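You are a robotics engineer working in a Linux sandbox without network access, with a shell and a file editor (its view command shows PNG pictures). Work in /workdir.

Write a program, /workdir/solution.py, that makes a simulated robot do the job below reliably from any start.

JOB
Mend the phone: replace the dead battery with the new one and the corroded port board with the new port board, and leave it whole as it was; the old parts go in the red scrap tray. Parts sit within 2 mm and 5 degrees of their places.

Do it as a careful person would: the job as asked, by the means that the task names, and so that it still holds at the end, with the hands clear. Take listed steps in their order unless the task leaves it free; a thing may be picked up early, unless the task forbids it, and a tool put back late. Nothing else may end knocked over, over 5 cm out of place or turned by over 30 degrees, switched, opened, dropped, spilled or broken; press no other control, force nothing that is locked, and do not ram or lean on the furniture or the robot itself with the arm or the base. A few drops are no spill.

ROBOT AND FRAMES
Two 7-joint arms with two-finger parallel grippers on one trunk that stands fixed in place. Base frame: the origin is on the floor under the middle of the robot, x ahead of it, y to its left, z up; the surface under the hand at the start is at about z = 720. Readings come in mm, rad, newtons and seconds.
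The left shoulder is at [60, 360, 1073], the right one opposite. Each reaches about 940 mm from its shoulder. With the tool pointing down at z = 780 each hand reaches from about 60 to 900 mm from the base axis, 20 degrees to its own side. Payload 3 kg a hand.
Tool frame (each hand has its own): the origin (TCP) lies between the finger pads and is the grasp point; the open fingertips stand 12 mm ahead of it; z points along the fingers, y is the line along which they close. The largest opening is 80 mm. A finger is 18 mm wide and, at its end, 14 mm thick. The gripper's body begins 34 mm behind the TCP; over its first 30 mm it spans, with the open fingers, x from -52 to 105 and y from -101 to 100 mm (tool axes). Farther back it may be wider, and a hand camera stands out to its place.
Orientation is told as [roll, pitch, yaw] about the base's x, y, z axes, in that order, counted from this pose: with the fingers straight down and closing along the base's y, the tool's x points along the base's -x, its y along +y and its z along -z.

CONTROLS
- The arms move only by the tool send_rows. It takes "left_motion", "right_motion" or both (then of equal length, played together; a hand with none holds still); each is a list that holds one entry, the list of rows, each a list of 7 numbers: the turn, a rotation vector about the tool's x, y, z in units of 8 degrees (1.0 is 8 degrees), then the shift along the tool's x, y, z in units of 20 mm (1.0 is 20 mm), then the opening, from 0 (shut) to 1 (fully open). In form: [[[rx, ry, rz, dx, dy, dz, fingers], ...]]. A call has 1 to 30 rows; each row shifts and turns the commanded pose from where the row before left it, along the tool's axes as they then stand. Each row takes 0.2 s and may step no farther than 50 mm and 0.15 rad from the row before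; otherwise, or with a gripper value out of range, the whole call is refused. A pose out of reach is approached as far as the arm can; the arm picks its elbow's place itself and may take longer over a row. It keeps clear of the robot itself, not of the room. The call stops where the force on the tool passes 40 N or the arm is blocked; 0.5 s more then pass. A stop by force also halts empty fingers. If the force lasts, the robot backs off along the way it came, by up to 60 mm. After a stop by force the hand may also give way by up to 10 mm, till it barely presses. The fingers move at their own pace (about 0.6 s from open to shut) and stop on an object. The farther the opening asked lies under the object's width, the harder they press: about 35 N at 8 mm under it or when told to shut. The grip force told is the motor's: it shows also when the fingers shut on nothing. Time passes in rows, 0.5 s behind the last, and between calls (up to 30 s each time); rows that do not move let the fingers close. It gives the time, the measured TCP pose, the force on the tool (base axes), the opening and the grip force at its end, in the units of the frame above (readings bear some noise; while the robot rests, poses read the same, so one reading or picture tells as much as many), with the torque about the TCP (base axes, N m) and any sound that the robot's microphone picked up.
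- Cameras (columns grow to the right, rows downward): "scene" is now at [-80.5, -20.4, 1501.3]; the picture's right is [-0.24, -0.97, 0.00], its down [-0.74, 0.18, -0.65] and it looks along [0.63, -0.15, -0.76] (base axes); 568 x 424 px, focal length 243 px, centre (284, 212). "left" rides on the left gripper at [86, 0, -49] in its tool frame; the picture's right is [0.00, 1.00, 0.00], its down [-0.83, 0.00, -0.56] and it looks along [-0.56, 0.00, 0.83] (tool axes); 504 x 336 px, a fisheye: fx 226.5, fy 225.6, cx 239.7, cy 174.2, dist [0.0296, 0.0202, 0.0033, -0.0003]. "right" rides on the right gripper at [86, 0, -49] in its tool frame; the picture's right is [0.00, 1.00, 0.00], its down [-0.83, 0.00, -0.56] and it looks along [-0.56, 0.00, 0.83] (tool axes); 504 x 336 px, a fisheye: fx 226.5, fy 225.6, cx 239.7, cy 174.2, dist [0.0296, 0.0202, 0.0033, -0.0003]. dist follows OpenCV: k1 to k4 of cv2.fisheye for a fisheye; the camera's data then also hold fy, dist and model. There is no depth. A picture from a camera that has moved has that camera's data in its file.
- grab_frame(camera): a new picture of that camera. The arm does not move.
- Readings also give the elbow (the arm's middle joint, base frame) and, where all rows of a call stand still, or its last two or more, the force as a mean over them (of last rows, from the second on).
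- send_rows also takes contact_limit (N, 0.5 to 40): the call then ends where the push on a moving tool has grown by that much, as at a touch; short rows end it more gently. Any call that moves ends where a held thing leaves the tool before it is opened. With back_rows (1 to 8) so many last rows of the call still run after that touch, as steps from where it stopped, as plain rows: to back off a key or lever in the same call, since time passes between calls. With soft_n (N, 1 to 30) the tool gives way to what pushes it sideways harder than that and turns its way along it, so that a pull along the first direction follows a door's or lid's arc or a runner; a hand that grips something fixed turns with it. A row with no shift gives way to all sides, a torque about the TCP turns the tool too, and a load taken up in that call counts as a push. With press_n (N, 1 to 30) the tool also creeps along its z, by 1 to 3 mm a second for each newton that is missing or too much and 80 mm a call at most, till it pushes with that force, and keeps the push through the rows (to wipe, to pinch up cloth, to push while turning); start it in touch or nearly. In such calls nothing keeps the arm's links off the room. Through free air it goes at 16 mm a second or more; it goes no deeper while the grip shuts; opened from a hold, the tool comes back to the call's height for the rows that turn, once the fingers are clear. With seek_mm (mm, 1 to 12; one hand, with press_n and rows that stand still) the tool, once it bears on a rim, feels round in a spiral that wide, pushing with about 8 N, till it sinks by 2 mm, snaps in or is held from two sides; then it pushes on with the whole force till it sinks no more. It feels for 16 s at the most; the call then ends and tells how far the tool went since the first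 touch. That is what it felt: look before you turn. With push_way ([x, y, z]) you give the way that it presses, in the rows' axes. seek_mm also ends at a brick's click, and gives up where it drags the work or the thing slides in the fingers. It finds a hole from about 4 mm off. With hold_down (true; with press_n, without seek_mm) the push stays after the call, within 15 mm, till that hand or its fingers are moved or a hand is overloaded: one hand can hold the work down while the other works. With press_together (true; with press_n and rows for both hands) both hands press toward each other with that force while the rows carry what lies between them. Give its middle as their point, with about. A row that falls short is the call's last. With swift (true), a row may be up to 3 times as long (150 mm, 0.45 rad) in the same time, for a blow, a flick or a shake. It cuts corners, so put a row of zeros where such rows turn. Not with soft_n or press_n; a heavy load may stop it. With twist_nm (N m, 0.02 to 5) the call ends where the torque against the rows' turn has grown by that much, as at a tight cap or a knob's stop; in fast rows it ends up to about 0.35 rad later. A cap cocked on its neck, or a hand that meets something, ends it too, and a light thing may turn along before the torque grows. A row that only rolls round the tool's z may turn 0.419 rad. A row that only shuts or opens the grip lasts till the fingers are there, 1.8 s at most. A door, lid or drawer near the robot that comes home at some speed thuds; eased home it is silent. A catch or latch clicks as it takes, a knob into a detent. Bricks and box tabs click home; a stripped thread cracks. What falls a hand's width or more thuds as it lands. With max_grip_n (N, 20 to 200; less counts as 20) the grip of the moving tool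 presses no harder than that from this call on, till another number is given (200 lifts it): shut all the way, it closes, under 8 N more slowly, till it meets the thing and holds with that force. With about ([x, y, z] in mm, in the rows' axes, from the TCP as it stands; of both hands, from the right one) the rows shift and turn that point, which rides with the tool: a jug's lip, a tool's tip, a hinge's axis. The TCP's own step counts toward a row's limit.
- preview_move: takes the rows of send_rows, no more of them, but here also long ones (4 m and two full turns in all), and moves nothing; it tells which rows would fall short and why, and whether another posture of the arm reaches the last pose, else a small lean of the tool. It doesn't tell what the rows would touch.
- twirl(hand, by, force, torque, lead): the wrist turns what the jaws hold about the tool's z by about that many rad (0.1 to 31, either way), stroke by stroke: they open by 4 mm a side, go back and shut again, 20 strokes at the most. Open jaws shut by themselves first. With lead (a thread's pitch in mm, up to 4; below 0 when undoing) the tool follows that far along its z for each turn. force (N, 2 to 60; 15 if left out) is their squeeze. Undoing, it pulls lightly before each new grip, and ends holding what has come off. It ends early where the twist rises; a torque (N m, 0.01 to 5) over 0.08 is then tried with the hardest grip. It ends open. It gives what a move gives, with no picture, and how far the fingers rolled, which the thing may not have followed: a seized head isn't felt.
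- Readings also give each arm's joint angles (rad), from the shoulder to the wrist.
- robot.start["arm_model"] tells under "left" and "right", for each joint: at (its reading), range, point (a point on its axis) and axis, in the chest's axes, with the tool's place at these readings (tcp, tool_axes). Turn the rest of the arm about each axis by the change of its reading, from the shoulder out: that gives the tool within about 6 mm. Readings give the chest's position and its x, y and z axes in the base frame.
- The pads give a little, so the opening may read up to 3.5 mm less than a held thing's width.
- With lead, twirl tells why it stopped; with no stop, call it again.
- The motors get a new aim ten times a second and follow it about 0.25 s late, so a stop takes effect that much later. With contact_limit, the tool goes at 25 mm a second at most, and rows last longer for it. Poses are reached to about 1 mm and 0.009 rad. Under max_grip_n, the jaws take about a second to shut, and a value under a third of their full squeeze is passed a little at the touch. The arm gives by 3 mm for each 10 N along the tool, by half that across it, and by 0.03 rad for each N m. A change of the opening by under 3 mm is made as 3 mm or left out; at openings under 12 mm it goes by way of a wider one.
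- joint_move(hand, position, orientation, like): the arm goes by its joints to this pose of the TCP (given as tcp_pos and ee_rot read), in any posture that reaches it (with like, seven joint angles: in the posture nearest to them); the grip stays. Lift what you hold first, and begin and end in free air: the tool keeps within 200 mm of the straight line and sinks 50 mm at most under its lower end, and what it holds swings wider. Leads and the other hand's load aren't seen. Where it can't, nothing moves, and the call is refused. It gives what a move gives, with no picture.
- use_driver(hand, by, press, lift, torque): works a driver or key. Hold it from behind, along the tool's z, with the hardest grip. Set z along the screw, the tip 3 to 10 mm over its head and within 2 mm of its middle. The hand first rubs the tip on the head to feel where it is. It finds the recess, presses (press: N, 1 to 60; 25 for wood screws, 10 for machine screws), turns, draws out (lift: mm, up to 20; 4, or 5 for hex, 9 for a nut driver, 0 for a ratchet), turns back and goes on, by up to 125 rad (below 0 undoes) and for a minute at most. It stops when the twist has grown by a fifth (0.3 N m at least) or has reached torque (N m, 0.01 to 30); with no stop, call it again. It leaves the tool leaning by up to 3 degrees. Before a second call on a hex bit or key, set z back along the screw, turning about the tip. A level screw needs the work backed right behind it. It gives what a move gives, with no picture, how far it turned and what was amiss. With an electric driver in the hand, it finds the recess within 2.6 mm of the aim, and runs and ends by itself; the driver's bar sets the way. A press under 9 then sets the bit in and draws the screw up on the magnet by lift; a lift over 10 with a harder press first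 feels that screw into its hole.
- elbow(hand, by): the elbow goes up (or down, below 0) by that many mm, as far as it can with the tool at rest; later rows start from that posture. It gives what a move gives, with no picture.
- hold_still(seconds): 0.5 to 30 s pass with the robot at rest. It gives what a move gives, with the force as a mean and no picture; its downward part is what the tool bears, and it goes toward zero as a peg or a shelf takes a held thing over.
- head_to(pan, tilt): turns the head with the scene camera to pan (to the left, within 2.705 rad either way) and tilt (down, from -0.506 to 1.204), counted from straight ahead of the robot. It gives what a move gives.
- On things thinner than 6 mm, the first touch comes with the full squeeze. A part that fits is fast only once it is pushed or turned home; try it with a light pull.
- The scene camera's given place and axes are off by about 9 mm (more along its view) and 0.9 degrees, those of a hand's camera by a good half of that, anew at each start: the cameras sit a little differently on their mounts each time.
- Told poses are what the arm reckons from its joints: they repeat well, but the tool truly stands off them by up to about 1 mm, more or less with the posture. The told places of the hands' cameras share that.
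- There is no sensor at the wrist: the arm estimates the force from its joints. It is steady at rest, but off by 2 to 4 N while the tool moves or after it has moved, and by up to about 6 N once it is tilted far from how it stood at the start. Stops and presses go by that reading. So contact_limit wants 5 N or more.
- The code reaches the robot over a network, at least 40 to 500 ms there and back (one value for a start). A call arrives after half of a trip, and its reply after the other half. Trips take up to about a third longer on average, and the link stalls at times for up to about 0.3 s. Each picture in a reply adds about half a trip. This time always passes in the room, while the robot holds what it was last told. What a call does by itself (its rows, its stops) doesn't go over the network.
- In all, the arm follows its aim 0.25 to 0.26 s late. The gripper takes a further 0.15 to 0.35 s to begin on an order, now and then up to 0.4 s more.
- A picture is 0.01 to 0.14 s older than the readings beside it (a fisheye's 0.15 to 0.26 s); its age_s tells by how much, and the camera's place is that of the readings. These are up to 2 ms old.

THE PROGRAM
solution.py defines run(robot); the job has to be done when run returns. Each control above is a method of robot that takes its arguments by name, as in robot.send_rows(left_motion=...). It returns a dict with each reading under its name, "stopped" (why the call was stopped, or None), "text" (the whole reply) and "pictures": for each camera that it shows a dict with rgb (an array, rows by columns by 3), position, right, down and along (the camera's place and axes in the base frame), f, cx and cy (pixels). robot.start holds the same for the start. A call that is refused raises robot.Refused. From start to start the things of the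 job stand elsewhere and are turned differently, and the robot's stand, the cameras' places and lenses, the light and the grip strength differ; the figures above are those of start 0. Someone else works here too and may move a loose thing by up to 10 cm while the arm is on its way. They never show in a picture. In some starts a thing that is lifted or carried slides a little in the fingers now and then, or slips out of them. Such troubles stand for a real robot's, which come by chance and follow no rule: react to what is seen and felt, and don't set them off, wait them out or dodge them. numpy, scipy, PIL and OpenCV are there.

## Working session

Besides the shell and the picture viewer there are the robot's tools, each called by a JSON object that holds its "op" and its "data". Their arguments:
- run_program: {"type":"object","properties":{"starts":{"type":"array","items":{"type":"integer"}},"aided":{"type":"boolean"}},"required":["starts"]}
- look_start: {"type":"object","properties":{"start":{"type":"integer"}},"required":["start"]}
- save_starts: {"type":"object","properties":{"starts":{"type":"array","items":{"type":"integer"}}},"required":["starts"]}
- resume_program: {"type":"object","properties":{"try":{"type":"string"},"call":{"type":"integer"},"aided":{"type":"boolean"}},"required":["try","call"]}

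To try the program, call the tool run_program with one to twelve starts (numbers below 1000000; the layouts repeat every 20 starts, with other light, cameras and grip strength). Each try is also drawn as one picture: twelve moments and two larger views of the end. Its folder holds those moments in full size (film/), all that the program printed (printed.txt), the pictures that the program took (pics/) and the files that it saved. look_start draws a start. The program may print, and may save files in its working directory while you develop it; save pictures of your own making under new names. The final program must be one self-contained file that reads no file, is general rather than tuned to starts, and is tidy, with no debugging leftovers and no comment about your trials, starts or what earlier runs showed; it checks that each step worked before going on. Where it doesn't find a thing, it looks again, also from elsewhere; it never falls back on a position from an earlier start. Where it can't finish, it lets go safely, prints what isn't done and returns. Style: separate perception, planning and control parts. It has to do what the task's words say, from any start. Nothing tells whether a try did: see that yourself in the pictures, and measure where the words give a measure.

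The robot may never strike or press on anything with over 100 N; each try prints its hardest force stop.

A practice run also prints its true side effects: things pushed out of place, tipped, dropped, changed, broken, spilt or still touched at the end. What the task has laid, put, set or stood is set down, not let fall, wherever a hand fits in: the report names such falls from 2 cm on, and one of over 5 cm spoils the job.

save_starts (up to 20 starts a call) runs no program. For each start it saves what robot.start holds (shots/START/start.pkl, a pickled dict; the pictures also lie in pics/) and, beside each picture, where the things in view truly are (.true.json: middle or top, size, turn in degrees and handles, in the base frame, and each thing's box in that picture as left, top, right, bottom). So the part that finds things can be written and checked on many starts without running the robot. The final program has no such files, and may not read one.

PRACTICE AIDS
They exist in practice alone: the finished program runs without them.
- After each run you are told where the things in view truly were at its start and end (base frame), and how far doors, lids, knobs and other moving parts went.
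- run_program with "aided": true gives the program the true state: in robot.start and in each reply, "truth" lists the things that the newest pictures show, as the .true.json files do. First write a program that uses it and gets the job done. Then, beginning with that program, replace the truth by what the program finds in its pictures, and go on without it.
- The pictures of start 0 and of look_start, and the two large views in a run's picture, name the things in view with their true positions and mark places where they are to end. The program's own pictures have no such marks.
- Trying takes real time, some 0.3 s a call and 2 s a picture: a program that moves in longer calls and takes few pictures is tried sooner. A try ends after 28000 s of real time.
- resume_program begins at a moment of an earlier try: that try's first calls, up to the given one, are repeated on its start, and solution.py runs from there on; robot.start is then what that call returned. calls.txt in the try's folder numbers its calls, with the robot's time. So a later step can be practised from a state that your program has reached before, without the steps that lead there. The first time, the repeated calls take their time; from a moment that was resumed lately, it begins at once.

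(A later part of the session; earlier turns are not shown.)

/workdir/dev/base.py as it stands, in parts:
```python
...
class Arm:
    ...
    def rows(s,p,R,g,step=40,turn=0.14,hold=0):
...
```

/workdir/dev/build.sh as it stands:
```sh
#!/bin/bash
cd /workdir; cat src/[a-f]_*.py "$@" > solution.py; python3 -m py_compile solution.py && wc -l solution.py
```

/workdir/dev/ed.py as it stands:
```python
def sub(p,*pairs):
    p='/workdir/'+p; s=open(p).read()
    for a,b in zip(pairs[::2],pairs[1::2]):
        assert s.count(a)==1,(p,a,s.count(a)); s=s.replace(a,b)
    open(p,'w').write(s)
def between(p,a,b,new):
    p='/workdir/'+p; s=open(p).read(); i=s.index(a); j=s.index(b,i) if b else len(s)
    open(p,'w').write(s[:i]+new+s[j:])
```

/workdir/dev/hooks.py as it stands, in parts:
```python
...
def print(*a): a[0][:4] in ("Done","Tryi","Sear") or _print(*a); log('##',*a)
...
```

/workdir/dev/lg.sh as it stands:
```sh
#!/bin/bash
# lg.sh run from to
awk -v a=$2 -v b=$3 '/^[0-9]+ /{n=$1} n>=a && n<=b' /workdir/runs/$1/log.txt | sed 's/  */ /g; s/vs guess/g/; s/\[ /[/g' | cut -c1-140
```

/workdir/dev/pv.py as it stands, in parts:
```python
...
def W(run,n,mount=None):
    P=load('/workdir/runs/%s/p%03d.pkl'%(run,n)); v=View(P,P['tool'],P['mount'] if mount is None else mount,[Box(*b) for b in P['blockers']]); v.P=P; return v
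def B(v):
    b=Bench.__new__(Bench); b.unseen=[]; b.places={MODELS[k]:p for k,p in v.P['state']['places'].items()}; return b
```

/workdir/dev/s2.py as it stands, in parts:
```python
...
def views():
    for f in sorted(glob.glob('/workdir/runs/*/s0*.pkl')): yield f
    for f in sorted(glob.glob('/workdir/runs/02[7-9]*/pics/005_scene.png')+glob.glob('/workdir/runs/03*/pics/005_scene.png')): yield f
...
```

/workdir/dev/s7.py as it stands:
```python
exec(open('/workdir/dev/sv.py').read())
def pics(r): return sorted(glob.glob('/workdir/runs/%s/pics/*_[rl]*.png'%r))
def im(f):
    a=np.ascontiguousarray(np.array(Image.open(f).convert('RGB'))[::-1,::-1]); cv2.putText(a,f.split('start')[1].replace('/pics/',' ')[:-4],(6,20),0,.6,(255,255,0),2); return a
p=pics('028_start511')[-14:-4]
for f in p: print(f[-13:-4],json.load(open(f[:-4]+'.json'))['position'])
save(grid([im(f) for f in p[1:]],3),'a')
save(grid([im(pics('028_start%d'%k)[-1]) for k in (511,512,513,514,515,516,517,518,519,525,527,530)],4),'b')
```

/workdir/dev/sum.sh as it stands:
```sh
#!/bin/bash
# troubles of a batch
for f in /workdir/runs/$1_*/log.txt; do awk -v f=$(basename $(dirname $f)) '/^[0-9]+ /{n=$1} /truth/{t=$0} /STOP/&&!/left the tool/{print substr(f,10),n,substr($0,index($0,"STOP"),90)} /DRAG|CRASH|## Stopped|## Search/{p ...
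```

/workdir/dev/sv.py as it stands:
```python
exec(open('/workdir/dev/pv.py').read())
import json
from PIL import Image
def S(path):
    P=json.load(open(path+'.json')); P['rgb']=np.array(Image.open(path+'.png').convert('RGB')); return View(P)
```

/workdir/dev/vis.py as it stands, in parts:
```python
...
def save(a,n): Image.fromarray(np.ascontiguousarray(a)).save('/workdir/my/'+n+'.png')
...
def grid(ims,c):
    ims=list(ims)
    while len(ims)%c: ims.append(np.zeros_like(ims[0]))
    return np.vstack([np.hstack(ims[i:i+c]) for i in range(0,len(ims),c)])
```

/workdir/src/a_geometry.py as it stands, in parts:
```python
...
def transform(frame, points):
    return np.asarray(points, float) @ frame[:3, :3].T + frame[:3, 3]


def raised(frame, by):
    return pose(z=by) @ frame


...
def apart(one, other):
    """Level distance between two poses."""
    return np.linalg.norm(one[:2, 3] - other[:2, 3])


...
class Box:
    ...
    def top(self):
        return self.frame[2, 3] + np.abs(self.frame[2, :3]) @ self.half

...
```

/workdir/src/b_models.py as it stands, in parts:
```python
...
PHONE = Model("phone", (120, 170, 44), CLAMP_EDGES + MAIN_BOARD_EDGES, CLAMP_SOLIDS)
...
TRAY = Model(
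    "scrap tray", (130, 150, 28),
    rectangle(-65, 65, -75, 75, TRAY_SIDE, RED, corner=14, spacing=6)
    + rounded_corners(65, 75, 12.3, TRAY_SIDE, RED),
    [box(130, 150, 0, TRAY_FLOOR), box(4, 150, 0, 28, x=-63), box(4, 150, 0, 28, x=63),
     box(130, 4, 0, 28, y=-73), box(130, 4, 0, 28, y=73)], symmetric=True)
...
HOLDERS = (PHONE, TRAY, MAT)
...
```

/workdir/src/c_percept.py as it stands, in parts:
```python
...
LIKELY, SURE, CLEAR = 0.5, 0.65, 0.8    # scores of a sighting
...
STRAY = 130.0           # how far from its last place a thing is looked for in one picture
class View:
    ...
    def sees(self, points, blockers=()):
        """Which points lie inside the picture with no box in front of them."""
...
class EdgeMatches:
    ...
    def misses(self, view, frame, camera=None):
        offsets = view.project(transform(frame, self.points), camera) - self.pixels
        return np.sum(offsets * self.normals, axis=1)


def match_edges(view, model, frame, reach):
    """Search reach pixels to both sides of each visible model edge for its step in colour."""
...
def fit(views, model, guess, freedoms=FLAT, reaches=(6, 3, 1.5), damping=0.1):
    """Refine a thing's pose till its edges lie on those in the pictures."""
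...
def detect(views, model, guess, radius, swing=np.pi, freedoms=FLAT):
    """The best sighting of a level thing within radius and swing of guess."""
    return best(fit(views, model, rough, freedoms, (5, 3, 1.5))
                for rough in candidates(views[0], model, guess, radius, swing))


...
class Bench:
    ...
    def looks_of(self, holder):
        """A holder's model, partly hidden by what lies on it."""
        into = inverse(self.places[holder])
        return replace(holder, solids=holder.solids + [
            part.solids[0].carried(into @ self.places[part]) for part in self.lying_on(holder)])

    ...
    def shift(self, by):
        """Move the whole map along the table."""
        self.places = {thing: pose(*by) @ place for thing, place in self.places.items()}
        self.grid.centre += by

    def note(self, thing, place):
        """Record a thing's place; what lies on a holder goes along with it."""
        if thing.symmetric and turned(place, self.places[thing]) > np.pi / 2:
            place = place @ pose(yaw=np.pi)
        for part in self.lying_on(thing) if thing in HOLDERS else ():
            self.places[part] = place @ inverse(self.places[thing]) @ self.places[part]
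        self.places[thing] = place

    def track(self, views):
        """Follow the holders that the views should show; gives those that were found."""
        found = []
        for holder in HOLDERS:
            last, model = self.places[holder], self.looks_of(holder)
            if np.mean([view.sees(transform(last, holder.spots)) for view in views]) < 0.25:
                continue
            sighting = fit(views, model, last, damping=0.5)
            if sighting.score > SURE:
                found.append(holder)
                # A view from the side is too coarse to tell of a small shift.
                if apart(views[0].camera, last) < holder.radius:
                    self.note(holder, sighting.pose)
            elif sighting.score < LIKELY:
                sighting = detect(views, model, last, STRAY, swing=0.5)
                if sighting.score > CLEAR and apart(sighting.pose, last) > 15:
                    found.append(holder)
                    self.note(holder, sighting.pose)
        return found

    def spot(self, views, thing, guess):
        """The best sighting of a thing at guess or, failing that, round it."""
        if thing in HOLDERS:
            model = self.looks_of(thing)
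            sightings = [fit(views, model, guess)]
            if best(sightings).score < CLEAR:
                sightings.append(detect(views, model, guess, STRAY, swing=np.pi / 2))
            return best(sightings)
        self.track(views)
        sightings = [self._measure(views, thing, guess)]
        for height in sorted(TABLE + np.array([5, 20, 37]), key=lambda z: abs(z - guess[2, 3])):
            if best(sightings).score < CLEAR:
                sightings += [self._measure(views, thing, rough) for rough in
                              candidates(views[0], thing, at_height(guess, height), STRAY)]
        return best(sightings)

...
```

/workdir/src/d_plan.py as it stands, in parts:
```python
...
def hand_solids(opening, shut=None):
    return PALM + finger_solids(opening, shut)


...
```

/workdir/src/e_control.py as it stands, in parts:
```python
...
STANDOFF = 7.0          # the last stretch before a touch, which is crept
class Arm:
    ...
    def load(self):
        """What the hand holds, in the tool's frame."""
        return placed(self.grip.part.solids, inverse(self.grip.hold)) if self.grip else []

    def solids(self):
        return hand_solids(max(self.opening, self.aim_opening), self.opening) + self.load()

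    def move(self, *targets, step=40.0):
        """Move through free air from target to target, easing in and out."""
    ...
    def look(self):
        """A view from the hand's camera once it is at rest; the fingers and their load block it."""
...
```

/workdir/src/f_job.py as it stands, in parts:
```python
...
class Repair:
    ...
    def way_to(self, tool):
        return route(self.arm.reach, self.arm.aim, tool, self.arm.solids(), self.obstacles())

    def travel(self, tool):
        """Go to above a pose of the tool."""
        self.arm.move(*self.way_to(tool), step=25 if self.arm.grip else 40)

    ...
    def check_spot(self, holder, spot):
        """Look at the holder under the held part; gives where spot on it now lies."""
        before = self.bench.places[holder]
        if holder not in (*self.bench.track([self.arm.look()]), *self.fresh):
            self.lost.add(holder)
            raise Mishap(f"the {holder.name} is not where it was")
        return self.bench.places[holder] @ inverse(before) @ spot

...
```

View /workdir/my/a.png

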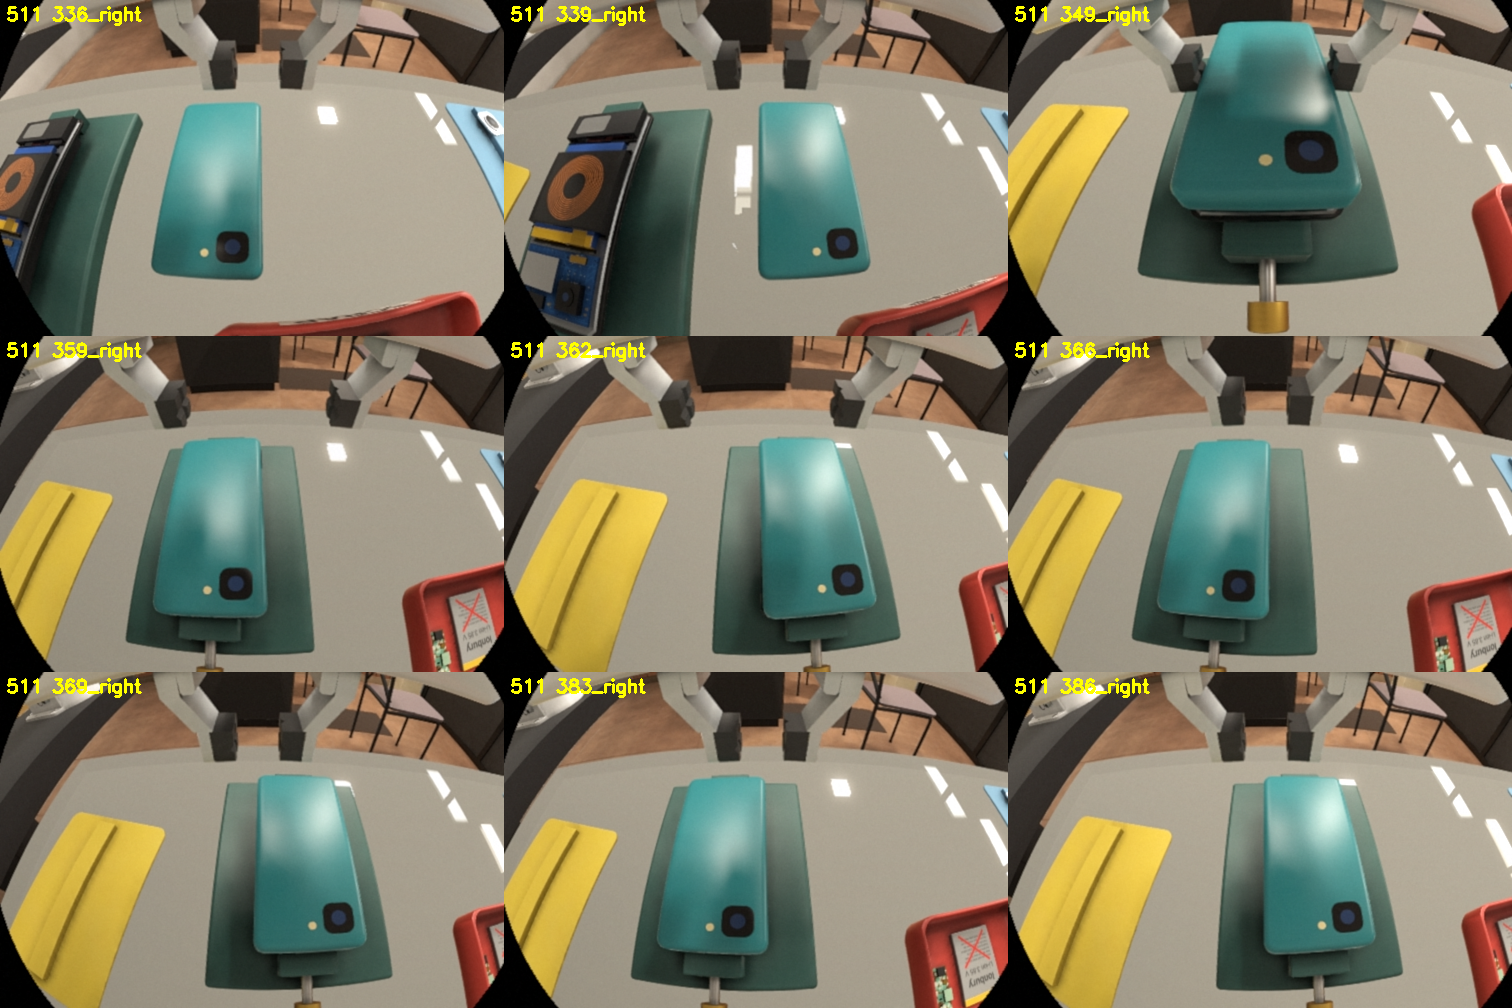

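View /workdir/my/b.png

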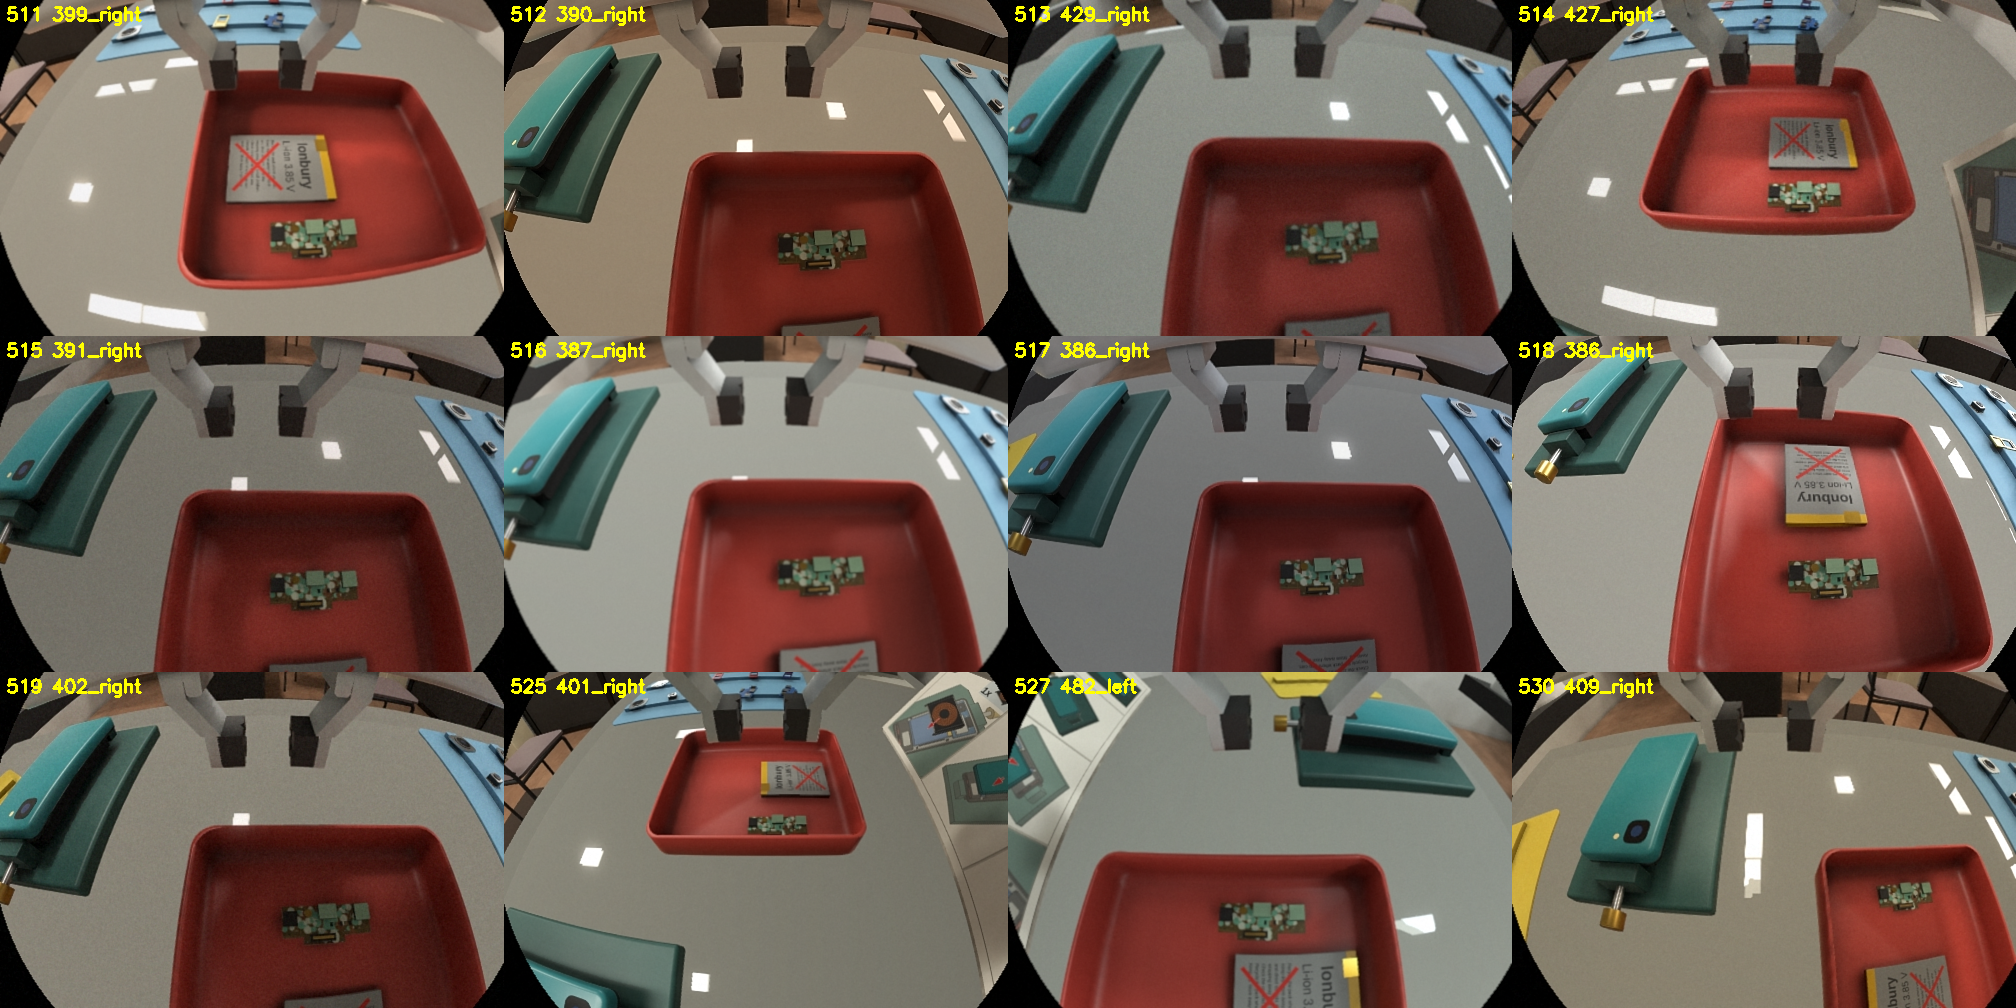

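```bash
cd /workdir && for f in runs/026_*/log.txt runs/021_start30[1456]/log.txt; do awk '/## Done: refit the coil/{a=1} a&&/SPOT.*back cover.*seat/&&!d{d=1; getline; l=$0; getline; getline; print l " || touch z " $7}' $f; done | sed 's/  */ /g' | cut -c1-130; echo; cd dev; cat > s8.py <<'EOF'
exec(open('/workdir/dev/s7.py').read().split("p=pics(")[0])
p=pics('028_start513')
for f in p[16:28]: print(f[-13:-4],json.load(open(f[:-4]+'.json'))['position'])
print([(f[-13:-10],*np.round(json.load(open(f[:-4]+'.json'))['position']).astype(int).tolist()) for f in pics('028_start514')[8:]])
EOF
python3 s8.py
```

```text
315 t638 r n5 [611. -18.6 777.1] [ 0. 0. 90.1] o19.8 g0 F[ 0.4 0.9 -0.1] || touch z 777.2]
328 t494 r n5 [ 560.7 -117.5 777.8] [ 0. 0. 90.2] o20.6 g0 F[ 0.3 -0.2 2.5] || touch z -116.6
340 t606 r n5 [559. -17.4 777.2] [ 0. -0.1 90.1] o19.9 g0 F[-0.9 0. 1.7] || touch z 777.
345 t564 r n5 [659.7 -18.3 777.2] [-0.1 0. 89.8] o20.3 g0 F[ 0.9 -1.5 -0.8] || touch z 777.
382 t654 l n5 [717.3 60.2 777.3] [ 0. -0.1 -179.6] o19.6 g0 F[1.2 1.9 1.7] || touch z 777.4]
387 t729 r n5 [ 659.5 -118.9 776.7] [ 0. -0.1 90. ] o20.4 g0 F[-1.6 -0.9 2.2] || touch z -118.6
362 t610 r n5 [560.4 -17.5 777.3] [ 0. -0.1 89.9] o19.6 g0 F[0.2 0.4 1.4] || touch z 777.2]
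313 t475 r n5 [560.4 -18.4 777.3] [-0.1 0. 90. ] o20.4 g0 F[-0.3 -3.7 0.2] || touch z 777.
261 t511 r n4 [ 560.2 -117.2 827.9] [ 0. 0.1 90. ] o19.5 g0 F[-0.5 0.9 -0.9] || touch z -117.9
256 t469 r n4 [560. -68.6 827.4] [ 0.1 0. 90. ] o19.7 g0 F[-1.4 -1.1 -0.6] || touch z 783.8]
288 t531 r n4 [660.1 -18.7 827.9] [ 0.2 0. 90. ] o20.0 g0 F[-2.2 0.6 -1.9] || touch z 784.
263 t514 r n4 [559.8 -17.9 826.6] [ 0.1 0.1 90. ] o19.6 g0 F[ 0.8 1.2 -1.6] || touch z 782.9]

083_right [533.8, -43.7, 862.0]
099_right [470.6, -3.0, 831.3]
102_right [414.6, -2.8, 831.2]
106_right [589.5, 8.8, 862.1]
109_right [533.7, 9.9, 861.8]
125_right [469.6, 55.7, 832.0]
128_right [414.7, 56.1, 831.5]
131_right [589.7, -49.8, 862.7]
135_right [533.8, -50.1, 862.8]
146_right [756.0, -256.6, 827.3]
154_right [784.9, -212.4, 831.6]
158_right [729.2, -213.4, 831.6]
[('031', 704, -4, 876), ('042', 681, -103, 917), ('045', 721, -64, 916), ('049', 639, -86, 877), ('052', 584, -86, 876), ('069', 728, -67, 859), ('072', 672, -67, 859), ('076', 639, -46, 862), ('079', 584, -45, 862), ('096', 652, -183, 832), ('099', 595, -183, 831), ('103', 639, 8, 862), ('106', 583, 9, 862), ('122', 555, -161, 832), ('125', 500, -162, 832), ('128', 639, -51, 863), ('132', 584, -52, 862), ('141', 805, -251, 828), ('149', 800, -214, 849), ('152', 744, -214, 850), ('155', 638, 9, 862), ('159', 582, 8, 862), ('168', 679, -159, 820), ('176', 709, -196, 849), ('179', 708, -139, 849), ('182', 461, -46, 837), ('186', 405, -45, 837), ('189', 457, -2, 836), ('192', 402, 3, 836), ('202', 611, -54, 828), ('209', 639, 9, 862), ('212', 583, 9, 862), ('215', 462, -66, 837), ('218', 406, -66, 837), ('221', 471, -95, 836), ('225', 416, -104, 836), ('235', 611, -97, 828), ('241', 639, -51, 862), ('244', 583, -52, 862), ('247', 555, -161, 832),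 ('251', 500, -162, 832), ('260', 611, -54, 828), ('271', 638, 9, 862), ('274', 583, 9, 862), ('286', 639, 8, 864), ('289', 583, 8, 864), ('292', 651, -183, 831), ('295', 594, -183, 832), ('305', 611, -97, 828), ('311', 639, -45, 863), ('315', 583, -45, 862), ('326', 638, -45, 864), ('329', 582, -46, 864), ('333', 729, -66, 859), ('336', 673, -67, 859), ('345', 612, -102, 830), ('352', 639, -85, 876), ('355', 584, -85, 876), ('372', 636, -86, 878), ('375', 580, -85, 877), ('383', 611, -103, 829), ('394', 638, -85, 877), ('397', 582, -85, 877), ('411', 639, -85, 877), ('414', 583, -85, 876), ('418', 800, -214, 849), ('421', 744, -214, 849), ('424', 709, -196, 850), ('427', 708, -140, 850)]
```

```bash
cd /workdir/dev && python3 - <<'EOF'
from ed import *
sub('src/f_job.py',
'self.arm.move(*self.way_to(tool), step=25 if self.arm.grip else 40)','self.arm.move(*self.way_to(raised(tool, STANDOFF)), step=25 if self.arm.grip else 40)')
sub('src/e_control.py',
'''        return hand_solids(max(self.opening, self.aim_opening), self.opening) + self.load()''',
'''        """The hand and its load, with the room that the fingers are about to sweep."""
        narrow, wide = sorted([self.opening, self.aim_opening])
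        return hand_solids(wide, narrow) + self.load()''')
EOF
cat > s9.py <<'EOF'
exec(open('/workdir/dev/s7.py').read().split("p=pics(")[0])
p=pics('028_start513'); print([(f[-13:-10],*np.round(json.load(open(f[:-4]+'.json'))['position']).astype(int).tolist()) for f in p[27:38]])
save(grid([im(f) for f in (p[30],p[31],p[35])],3),'a')
EOF
python3 s9.py; grep -h "track \[" ../runs/02[56]*/log.txt | grep -o "'scrap', [0-9.]*" | awk '{print $2}' | sort -n | head -8 | tr '\n' ' '; grep -h "track \[" ../runs/02[56]*/log.txt | grep -o "'phone', [0-9.]*" | awk '{print $2}' | sort -n | head -8 | tr '\n' ' '
```

```text
[('158', 729, -213, 832), ('161', 590, 9, 862), ('164', 534, 10, 862), ('177', 756, -195, 820), ('187', 666, -91, 899), ('190', 706, -52, 899), ('194', 507, -160, 832), ('197', 450, -160, 831), ('207', 756, -194, 828), ('215', 753, -144, 849), ('218', 697, -145, 848)]
0.7 0.72 0.75 0.78 0.81 0.86 0.96 0.96 0.66 0.67 0.68 0.68 0.69 0.7 0.71 0.72 
```

View /workdir/my/a.png

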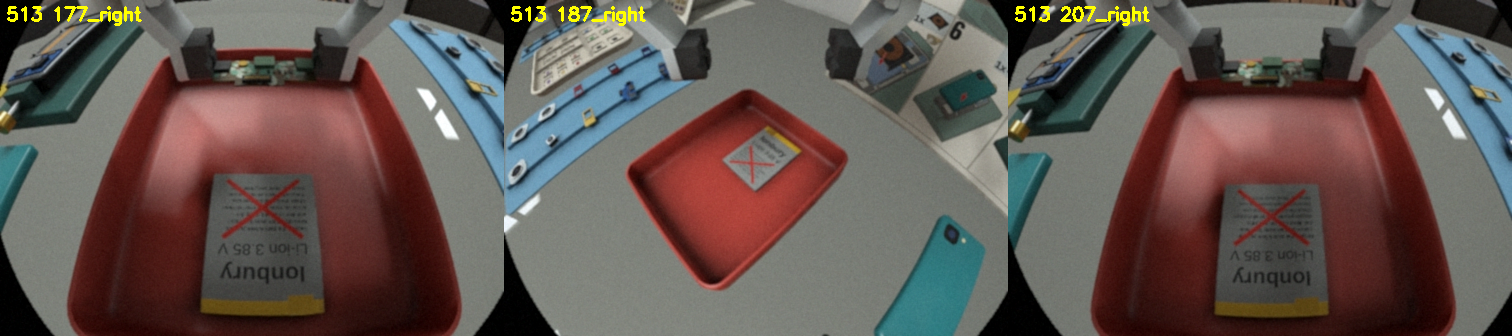

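```bash
cd /workdir/dev && cat > s10.py <<'EOF'
exec(open('/workdir/dev/sv.py').read())
R={}
for f in sorted(glob.glob('/workdir/runs/026_*/p[0-9]*.pkl')+glob.glob('/workdir/runs/025_*4[01][08]/p[0-9]*.pkl')):
    run,n=f.split('/')[-2],int(f[-7:-4]); v=W(run,n)
    if not v.P['hold']: continue
    b=B(v); h=TRAY if v.P['hold'][0][:4] in('dead','corr') else PHONE; m=b.looks_of(h); s=fit([v],m,b.places[h],damping=.5)
    M=match_edges(v,m,s.pose,1.5); hit=((abs(M.misses(v,s.pose))<1)&(M.weights>0))
    row=[s.score,hit.mean(),len(hit)/len(h.spots),v.sees(transform(b.places[h],h.spots)).mean(),apart(s.pose,b.places[h])]
    if run[:3]=='026': R.setdefault(v.P['hold'][0],[]).append(row)
    elif s.score<.66: print(run,n,v.P['hold'][0],np.array(row))
print('score, share of hits, share visible, share in picture, shift')
for k,r in R.items(): r=np.array(r); print(k,r.min(0),r.max(0))
EOF
python3 s10.py
```

```text
025_start408 121 dead battery [0.04 0.02 0.56 0.56 0.04]
025_start408 148 corroded port board [0.18 0.21 0.63 0.64 4.91]
025_start408 359 coil plate [0.19 0.19 0.68 0.7  2.54]
025_start408 362 coil plate [0.49 0.49 0.69 0.71 3.62]
025_start410 116 dead battery [0.12 0.12 0.72 0.74 2.41]
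025_start410 312 loudspeaker [0.1  0.1  0.48 0.49 1.28]
025_start410 380 coil plate [0.14 0.14 0.67 0.7  2.63]
score, share of hits, share visible, share in picture, shift
dead battery [0.96 0.96 0.47 0.47 0.26] [1.   1.   0.67 0.69 0.71]
corroded port board [0.72 0.7  0.48 0.47 0.3 ] [1.   1.   0.73 0.73 0.79]
new port board [0.96 0.96 0.57 0.57 0.12] [0.99 0.99 0.63 0.62 0.62]
new battery [0.95 0.94 0.7  0.72 0.1 ] [1.   1.   0.73 0.76 0.44]
loudspeaker [0.88 0.88 0.56 0.56 0.06] [1.   1.   0.61 0.61 0.55]
coil plate [0.95 0.95 0.68 0.7  0.16] [1.   1.   0.69 0.82 1.19]
back cover [0.9  0.9  0.36 0.4  0.01] [1.   1.   0.37 0.44 0.64]
```

```bash
cd /workdir/dev && python3 - <<'EOF'
from ed import *
between('src/c_percept.py','    def track(self, views):','    def spot(self','''    def track(self, views):
        """Follow the holders that the views should show; gives those that are missing there."""
        missing = []
        for holder in HOLDERS:
            last, model = self.places[holder], self.looks_of(holder)
            if np.mean([view.sees(transform(last, holder.spots)) for view in views]) < 0.25:
                continue
            sighting = fit(views, model, last, damping=0.5)
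            # A view from the side is too coarse to tell of a small shift.
            if sighting.score > SURE and apart(views[0].camera, last) < holder.radius:
                self.note(holder, sighting.pose)
            elif sighting.score < LIKELY:
                sighting = detect(views, model, last, STRAY, swing=0.5)
                if sighting.score > CLEAR and apart(sighting.pose, last) > 15:
                    self.note(holder, sighting.pose)
                else:
                    missing.append(holder)
        return missing

''')
sub('src/f_job.py','if holder not in (*self.bench.track([self.arm.look()]), *self.fresh):','if holder in self.bench.track([self.arm.look()]) and holder not in self.fresh:')
EOF
cd ..; dev/build.sh dev/hooks.py
```

```text
1589 solution.py
```

{"op": "run_program", "data": {"starts": [511,513,514,519,527,525], "aided": true}}

```text
start 511: the program ran to its end; ended at 586 s after 360 calls; force stops 0; side effects: none; picture: runs/029_start511/film.png
truly, at the start (base frame, mm): new port board middle [379.0, -51.0, 732.0], turned 160.0 degrees; new battery middle [363.0, -134.0, 732.0], turned 175.0 degrees; back cover middle [560.0, -68.0, 759.0], turned -180.0 degrees; red scrap tray top [755.0, -193.0, 724.0], turned -180.0 degrees; leaflet middle [511.0, -397.0, 853.0], turned -179.0 degrees; clamped phone middle [560.0, -77.0, 740.0], turned -180.0 degrees; new parts mat middle [369.0, -100.0, 725.0], turned 169.0 degrees; red scrap tray middle [755.0, -193.0, 734.0], turned -180.0 degrees; camera bezel middle [960.0, 18.0, 731.0], turned -168.0 degrees
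truly, at the end (base frame, mm): new port board middle [560.0, -19.0, 757.0], turned 180.0 degrees; new battery middle [560.0, -62.0, 758.0], turned -180.0 degrees; back cover middle [560.0, -68.0, 759.0], turned -180.0 degrees; dead battery middle [755.0, -162.0, 726.0], turned -180.0 degrees; corroded port board middle [715.0, -177.0, 726.0], turned 90.0 degrees; red scrap tray top [755.0, -193.0, 724.0], turned -180.0 degrees; leaflet middle [511.0, -397.0, 853.0], turned -179.0 degrees

start 513: the program ran to its end; ended at 650 s after 350 calls; force stops 0; side effects: none; picture: runs/029_start513/film.png
truly, at the start (base frame, mm): new port board middle [362.0, -43.0, 732.0], turned 170.0 degrees; new battery middle [361.0, -128.0, 732.0], turned -175.0 degrees; back cover middle [560.0, -18.0, 759.0], turned -180.0 degrees; red scrap tray top [755.0, -143.0, 724.0], turned -180.0 degrees; leaflet middle [578.0, -410.0, 853.0], turned 176.0 degrees; clamped phone middle [560.0, -27.0, 740.0], turned -180.0 degrees; red scrap tray middle [755.0, -143.0, 734.0], turned -180.0 degrees; new parts mat middle [361.0, -93.0, 725.0], turned 179.0 degrees
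truly, at the end (base frame, mm): new port board middle [560.0, 31.0, 757.0], turned 180.0 degrees; new battery middle [560.0, -12.0, 758.0], turned -180.0 degrees; back cover middle [560.0, -18.0, 759.0], turned -180.0 degrees; dead battery middle [754.0, -175.0, 726.0], turned -180.0 degrees; corroded port board middle [755.0, -112.0, 726.0], turned -180.0 degrees; red scrap tray top [755.0, -143.0, 724.0], turned -180.0 degrees; leaflet middle [578.0, -410.0, 853.0], turned 176.0 degrees

start 514: the program ran to its end; ended at 539 s after 342 calls; force stops 0; side effects: none; picture: runs/029_start514/film.png
truly, at the start (base frame, mm): new port board middle [431.0, 24.0, 732.0], turned 175.0 degrees; new battery middle [436.0, -61.0, 732.0], turned -170.0 degrees; back cover middle [610.0, -18.0, 759.0], turned -180.0 degrees; red scrap tray top [805.0, -143.0, 724.0], turned -180.0 degrees; leaflet middle [572.0, -348.0, 853.0], turned 175.0 degrees; red scrap tray middle [805.0, -143.0, 734.0], turned -180.0 degrees; clamped phone middle [610.0, -27.0, 740.0], turned -180.0 degrees; new parts mat middle [434.0, -26.0, 725.0], turned -176.0 degrees
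truly, at the end (base frame, mm): new port board middle [610.0, 31.0, 757.0], turned -180.0 degrees; new battery middle [610.0, -12.0, 758.0], turned -180.0 degrees; back cover middle [610.0, -18.0, 759.0], turned 180.0 degrees; dead battery middle [804.0, -166.0, 726.0], turned -180.0 degrees; red scrap tray top [805.0, -143.0, 724.0], turned -180.0 degrees; leaflet middle [572.0, -348.0, 853.0], turned 175.0 degrees

start 519: the program ran to its end; ended at 507 s after 341 calls; force stops 0; side effects: none; picture: runs/029_start519/film.png
truly, at the start (base frame, mm): new port board middle [399.0, -47.0, 732.0], turned 147.0 degrees; new battery middle [364.0, -125.0, 732.0], turned 162.0 degrees; back cover middle [560.0, -68.0, 759.0], turned -180.0 degrees; red scrap tray top [755.0, -193.0, 724.0], turned -180.0 degrees; leaflet middle [543.0, -420.0, 853.0], turned -180.0 degrees; clamped phone middle [560.0, -77.0, 740.0], turned -180.0 degrees; new parts mat middle [379.0, -93.0, 725.0], turned 156.0 degrees; red scrap tray middle [755.0, -193.0, 734.0], turned -180.0 degrees
truly, at the end (base frame, mm): new port board middle [560.0, -19.0, 757.0], turned 180.0 degrees; new battery middle [560.0, -62.0, 758.0], turned -180.0 degrees; back cover middle [560.0, -68.0, 759.0], turned 180.0 degrees; dead battery middle [754.0, -224.0, 726.0], turned 180.0 degrees; corroded port board middle [754.0, -160.0, 726.0], turned 180.0 degrees; red scrap tray top [755.0, -193.0, 724.0], turned -180.0 degrees; leaflet middle [543.0, -420.0, 853.0], turned -180.0 degrees

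start 527: the program ran to its end; ended at 587 s after 384 calls; force stops 0; side effects: none; picture: runs/029_start527/film.png
truly, at the start (base frame, mm): new port board middle [698.0, -151.0, 732.0], turned -85.0 degrees; new battery middle [780.0, -130.0, 732.0], turned -70.0 degrees; back cover middle [718.0, 60.0, 759.0], turned -90.0 degrees; red scrap tray top [843.0, 255.0, 724.0], turned -90.0 degrees; camera bezel middle [633.0, 460.0, 731.0], turned -78.0 degrees; camera module middle [698.0, 459.0, 734.0], turned 105.0 degrees; dual sim holder middle [757.0, 458.0, 731.0], turned 87.0 degrees; camera bezel middle [638.0, 552.0, 731.0], turned -108.0 degrees; camera bezel middle [695.0, 551.0, 731.0], turned 77.0 degrees; clamped phone middle [727.0, 60.0, 740.0], turned -90.0 degrees; new parts mat middle [746.0, -138.0, 725.0], turned -76.0 degrees; ribbed drying mat middle [758.0, 505.0, 725.0], turned -90.0 degrees; red scrap tray middle [843.0, 255.0, 734.0], turned -90.0 degrees; charge port board middle [818.0, 459.0, 732.0], turned 78.0 degrees; dual sim holder middle [756.0, 552.0, 731.0], turned -92.0 degrees; charge port board middle [883.0, 458.0, 732.0], turned -107.0 degrees
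truly, at the end (base frame, mm): back cover middle [718.0, 60.0, 759.0], turned -90.0 degrees; dead battery middle [811.0, 255.0, 726.0], turned -90.0 degrees; corroded port board middle [827.0, 296.0, 726.0], turned 0.0 degrees; red scrap tray top [843.0, 255.0, 724.0], turned -90.0 degrees

start 525: the program ran to its end; ended at 591 s after 362 calls; force stops 0; side effects: none; picture: runs/029_start525/film.png
truly, at the start (base frame, mm): new port board middle [507.0, -133.0, 732.0], turned 142.0 degrees; new battery middle [465.0, -207.0, 732.0], turned 157.0 degrees; back cover middle [660.0, -18.0, 759.0], turned -180.0 degrees; red scrap tray top [855.0, -143.0, 724.0], turned -180.0 degrees; leaflet middle [764.0, -398.0, 853.0], turned 180.0 degrees; clamped phone middle [660.0, -27.0, 740.0], turned -180.0 degrees; new parts mat middle [482.0, -177.0, 725.0], turned 151.0 degrees
truly, at the end (base frame, mm): new port board middle [660.0, 31.0, 757.0], turned -180.0 degrees; new battery middle [660.0, -11.0, 758.0], turned -180.0 degrees; back cover middle [660.0, -18.0, 759.0], turned 180.0 degrees; dead battery middle [860.0, -174.0, 726.0], turned 1.0 degrees; red scrap tray top [851.0, -143.0, 724.0], turned -180.0 degrees; new parts mat middle [482.0, -177.0, 725.0], turned 151.0 degrees
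```

```bash
cd /workdir && dev/sum.sh 029; cat > dev/au.py <<'EOF'
import glob,re,sys,numpy as np
for f in sorted(glob.glob('/workdir/runs/%s_*/log.txt'%sys.argv[1])):
    L=open(f).read().split('\n'); rows=[]; top={}
    for l in L:
        m=re.match(r'(\d+) t\d+ \w n(\d+) \[(.*?)\].* o(\S+) g(\d+) F\[(.*?)\](.*)',l)
        if m: rows.append((int(m[1]),int(m[2]),float(m[3].split()[2]),np.linalg.norm(np.array(m[6].split(),float)),m[7],int(m[5])))
        m=re.match(r'\s+truth (.*?) \[(.*)\]',l)
        if m: top[m[1][:6]]=max(top.get(m[1][:6],0),float(m[2].split()[2])-720)
    gaps=[min(q[2] for q in rows[i-2:i])-r[2] for i,r in enumerate(rows) if 'touch' in r[4]]
    seats=[np.array(re.search(r'seat \[(.*?)\]',[x for x in L[:i] if 'SPOT' in x][-1])[1].split(),float) for i,l in enumerate(L) if re.match('## Done: (re)?fit',l)]
    print(f[14:26],'snaps',sum('snap' in r[4] for r in rows),'maxF %.0f'%max(r[3] for r in rows),'long-move F %.0f'%max(r[3] for r in rows if r[1]>3 and 'CL' not in r[4]),'least gaps',np.sort(gaps)[:3].round(1),'seat err',np.abs(seats).max(0)[[0,1,2,5]],'highest load',max(top.values()))
EOF
python3 dev/au.py 029; cd dev; cat > s11.py <<'EOF'
exec(open('/workdir/dev/s7.py').read().split("p=pics(")[0])
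for k,a,b in ((519,50,64),(527,56,78),(530,22,34)):
    print(k,' '.join('%d:%s'%(i+a,','.join(map(str,np.round(json.load(open(f[:-4]+'.json'))['position']).astype(int)))) for i,f in enumerate(pics('028_start%d'%k)[a:b])))
EOF
python3 s11.py
```

```text
511 176  15 (right hand): the held thing left the too |  new port board [ 559. -19. 758. -179. 2.]
511 END 360 drops 0
513 END 350 drops 0
514 END 342 drops 0
519 END 341 drops 0
525 END 362 drops 0
527 END 384 drops 0
029_start511 snaps 3 maxF 18 long-move F 4 least gaps [3.4 4.8 5.3] seat err [0.3 0.3 0.  0.4] highest load 50.0
029_start513 snaps 3 maxF 20 long-move F 3 least gaps [4.9 5.6 5.7] seat err [0.7 0.2 0.  0.4] highest load 50.0
029_start514 snaps 3 maxF 23 long-move F 5 least gaps [5.7 5.9 6. ] seat err [0.5 0.9 0.  0.3] highest load 50.0
029_start519 snaps 3 maxF 22 long-move F 3 least gaps [4.8 5.3 5.5] seat err [0.1 0.6 0.  0.6] highest load 50.0
029_start525 snaps 3 maxF 23 long-move F 3 least gaps [5.4 5.6 5.7] seat err [0.5 0.5 0.  0.4] highest load 51.0
029_start527 snaps 3 maxF 23 long-move F 4 least gaps [4.9 5.5 5.5] seat err [0.4 0.6 1.4 0.7] highest load 51.0
519 50:587,-41,862 51:532,-41,861 52:587,-41,863 53:531,-41,863 54:588,-232,831 55:531,-232,831 56:709,-99,840 57:653,-99,841 58:588,-232,831 59:532,-232,831 60:533,-224,831 61:476,-224,830 62:559,-146,829 63:588,-94,862
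527 56:752,29,862 57:622,37,832 58:622,-19,832 59:750,208,842 60:749,152,842 61:623,38,832 62:622,-18,832 63:568,-21,832 64:596,-70,832 65:755,58,828 66:692,88,862 67:692,32,862 68:692,88,863 69:693,32,864 70:704,292,832 71:704,236,832 72:798,59,830 73:746,88,862 74:746,31,862 75:746,87,864 76:746,31,864 77:750,208,842
530 22:629,-261,831 23:685,-151,861 24:629,-151,861 25:739,-225,842 26:702,-183,841 27:742,-233,827 28:720,-273,866 29:720,-217,866 30:686,-92,862 31:630,-92,862 32:836,-283,820 33:811,-232,865
```

```bash
cd /workdir && dev/lg.sh 029_start511 176 205 | grep -v "pic\| n1 " | cut -c1-125; grep -B8 "## Done: \(re\)\?fit" runs/029_start527/log.txt | grep SPOT | sed 's/  */ /g; s/vs guess.*seat/seat/' | cut -c1-120; for p in "new port" "new batt" louds coil back; do grep "truth $p" runs/029_start527/log.txt | tail -1; done | sed 's/  */ /g'
```

```text
176 t308 r n15 [560.4 -19. 776.4] [0.1 -0.1 90. ] o31.5 g0 F[1.4 -1.1 0.5] STOP stopped in row 15 (right hand): the held thin
 truth new port board [559. -19. 758. -179. 2.]
## Trying again: the right hand was stopped in row 15 (right hand): the held thing left the tool; the commanded pose is now t
177 t310 r n3 [560.3 -19. 776.4] [0.1 -0.1 90. ] o52.5 g0 F[1.4 -1.3 0.5] 
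178 t312 r n7 [588. 43.4 813.9] [0.1 -0.1 90.1] o52.5 g0 F[-0.1 -1.1 0.1] 
181 t315 r n6 [532.1 43.4 813.5] [0.1 -0.1 90.1] o52.5 g0 F[0.2 -0.2 -0.2] 
 SPOT 183 new port board 1.00 [557.8 -18.4 756.5 -2.9 -1.8 -179.1] g [2.6 -0.8 1. 0.8] seat [1.7 -0.4 1. -2.9 -1.8 0.9] 0.1s
 PLAN new port board Seat [0. 0. 0.9 0. 0. 0. ] 5 3 [559.5 -18.8 755.5 0. 0. 180. ] 0.0s
184 t318 r n5 [558.1 -18.8 777.5] [1.8 -2.7 90.6] o47.3 g0 F[0.3 1.1 -1.3] 
185 t319 r n2 [558.2 -18.7 777.4] [1.8 -2.7 90.6] o47.3 g0 F[0.5 1.1 -1.1] 
186 t323 r n20 [558.3 -18.6 770.5] [1.7 -2.6 90.6] o47.3 g0 F[0.6 0.8 1.7] CL touch
187 t326 r n4 [558.3 -18.8 770.5] [1.7 -3.2 90.6] o43.2 g18 F[0.7 0.6 0.5] 
188 t327 r n5 [558.6 -18.6 779.3] [1.7 -3.2 90.6] o43.2 g17 F[0.9 -0.6 -0.9] 
 truth new port board [558. -19. 767. -179. 2.]
189 t328 r n3 [559.1 -17.9 776.2] [-0.2 -0.1 90. ] o43.2 g18 F[-0.5 -0.8 -0.1] 
 truth new port board [559. -19. 764. -180. 3.]
 track []
192 t331 r n2 [559.9 -17.9 776.2] [-0.1 -0.1 90. ] o43.2 g18 F[-0.3 -0.5 0.2] 
193 t335 r n22 [560.3 -18.2 769.3] [-0.1 -0.1 90. ] o43.2 g18 F[1.7 -0.4 2.4] CL touch
 truth new port board [560. -19. 757. -180. 0.]
194 t337 r n3 [560.3 -18.2 769.3] [-0.1 -0.1 90. ] o52.0 g0 F[1.7 -0.4 2.3] 
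195 t339 r n7 [588.1 43.7 813.2] [-0.1 -0.1 90.1] o52.0 g0 F[0.8 1.1 1.5] 
198 t342 r n6 [532.7 43.6 813.9] [-0.1 -0.1 90. ] o52.0 g0 F[1.7 -0.5 -0.1] 
 SPOT 200 new port board 0.99 [559.9 -18.5 755.5 0. 0. -179.6] g [0.5 0.1 0. 0.3] seat [-0. -0.3 0. 0. 0. 0.4] 0.1s
## Done: fit the new port board.
201 t346 r n10 [396.9 -54.4 787.7] [-0.1 -0.1 90. ] o52.0 g0 F[1.5 0.5 0.9] 
204 t349 r n6 [340.6 -54. 787.7] [-0.2 -0.1 89.5] o52.0 g0 F[2.9 0.8 1.6] 
 SPOT 213 new port board 1.00 [669.9 59.9 756.9 0.2 -0. -89.6] seat [-0.3 0.6 1.4 0.2 -0. 0.7] 0.1s
 SPOT 243 new battery 0.92 [712.4 59.6 755.5 0. 0. -90.3] seat [ 0.4 0.1 0. 0. 0. -0.1] 0.1s
 SPOT 285 loudspeaker 0.85 [669.4 60. 755.5 0. 0. -89.9] seat [0.1 0. 0. 0. 0. 0.2] 0.1s
 SPOT 329 coil plate 0.89 [711.9 59.7 755.5 0. 0. -89.8] seat [0.1 0.1 0. 0. 0. 0.3] 0.2s
 SPOT 371 back cover 0.99 [718. 59.8 755. 0. 0. -90. ] seat [-0. -0.1 0. 0. 0. 0.1] 0.2s
 truth new port board [669. 60. 757. -90. 0.]
 truth new battery [712. 59. 758. -90. 0.]
 truth loudspeaker [669. 60. 760. -90. 0.]
 truth coil plate [712. 60. 760. -90. 0.]
 truth back cover [718. 60. 760. -90. 0.]
```

```bash
cd /workdir && dev/build.sh && awk 'length>100{print "long line "FNR}' solution.py; grep -c -i "truth\|pickle\|hooks" solution.py; mkdir -p old/src_030 && cp src/*.py solution.py old/src_030/; md5sum solution.py
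```

```text
1523 solution.py
0
819cc3dad0c60bdc727bec7af3ec0098  solution.py
```

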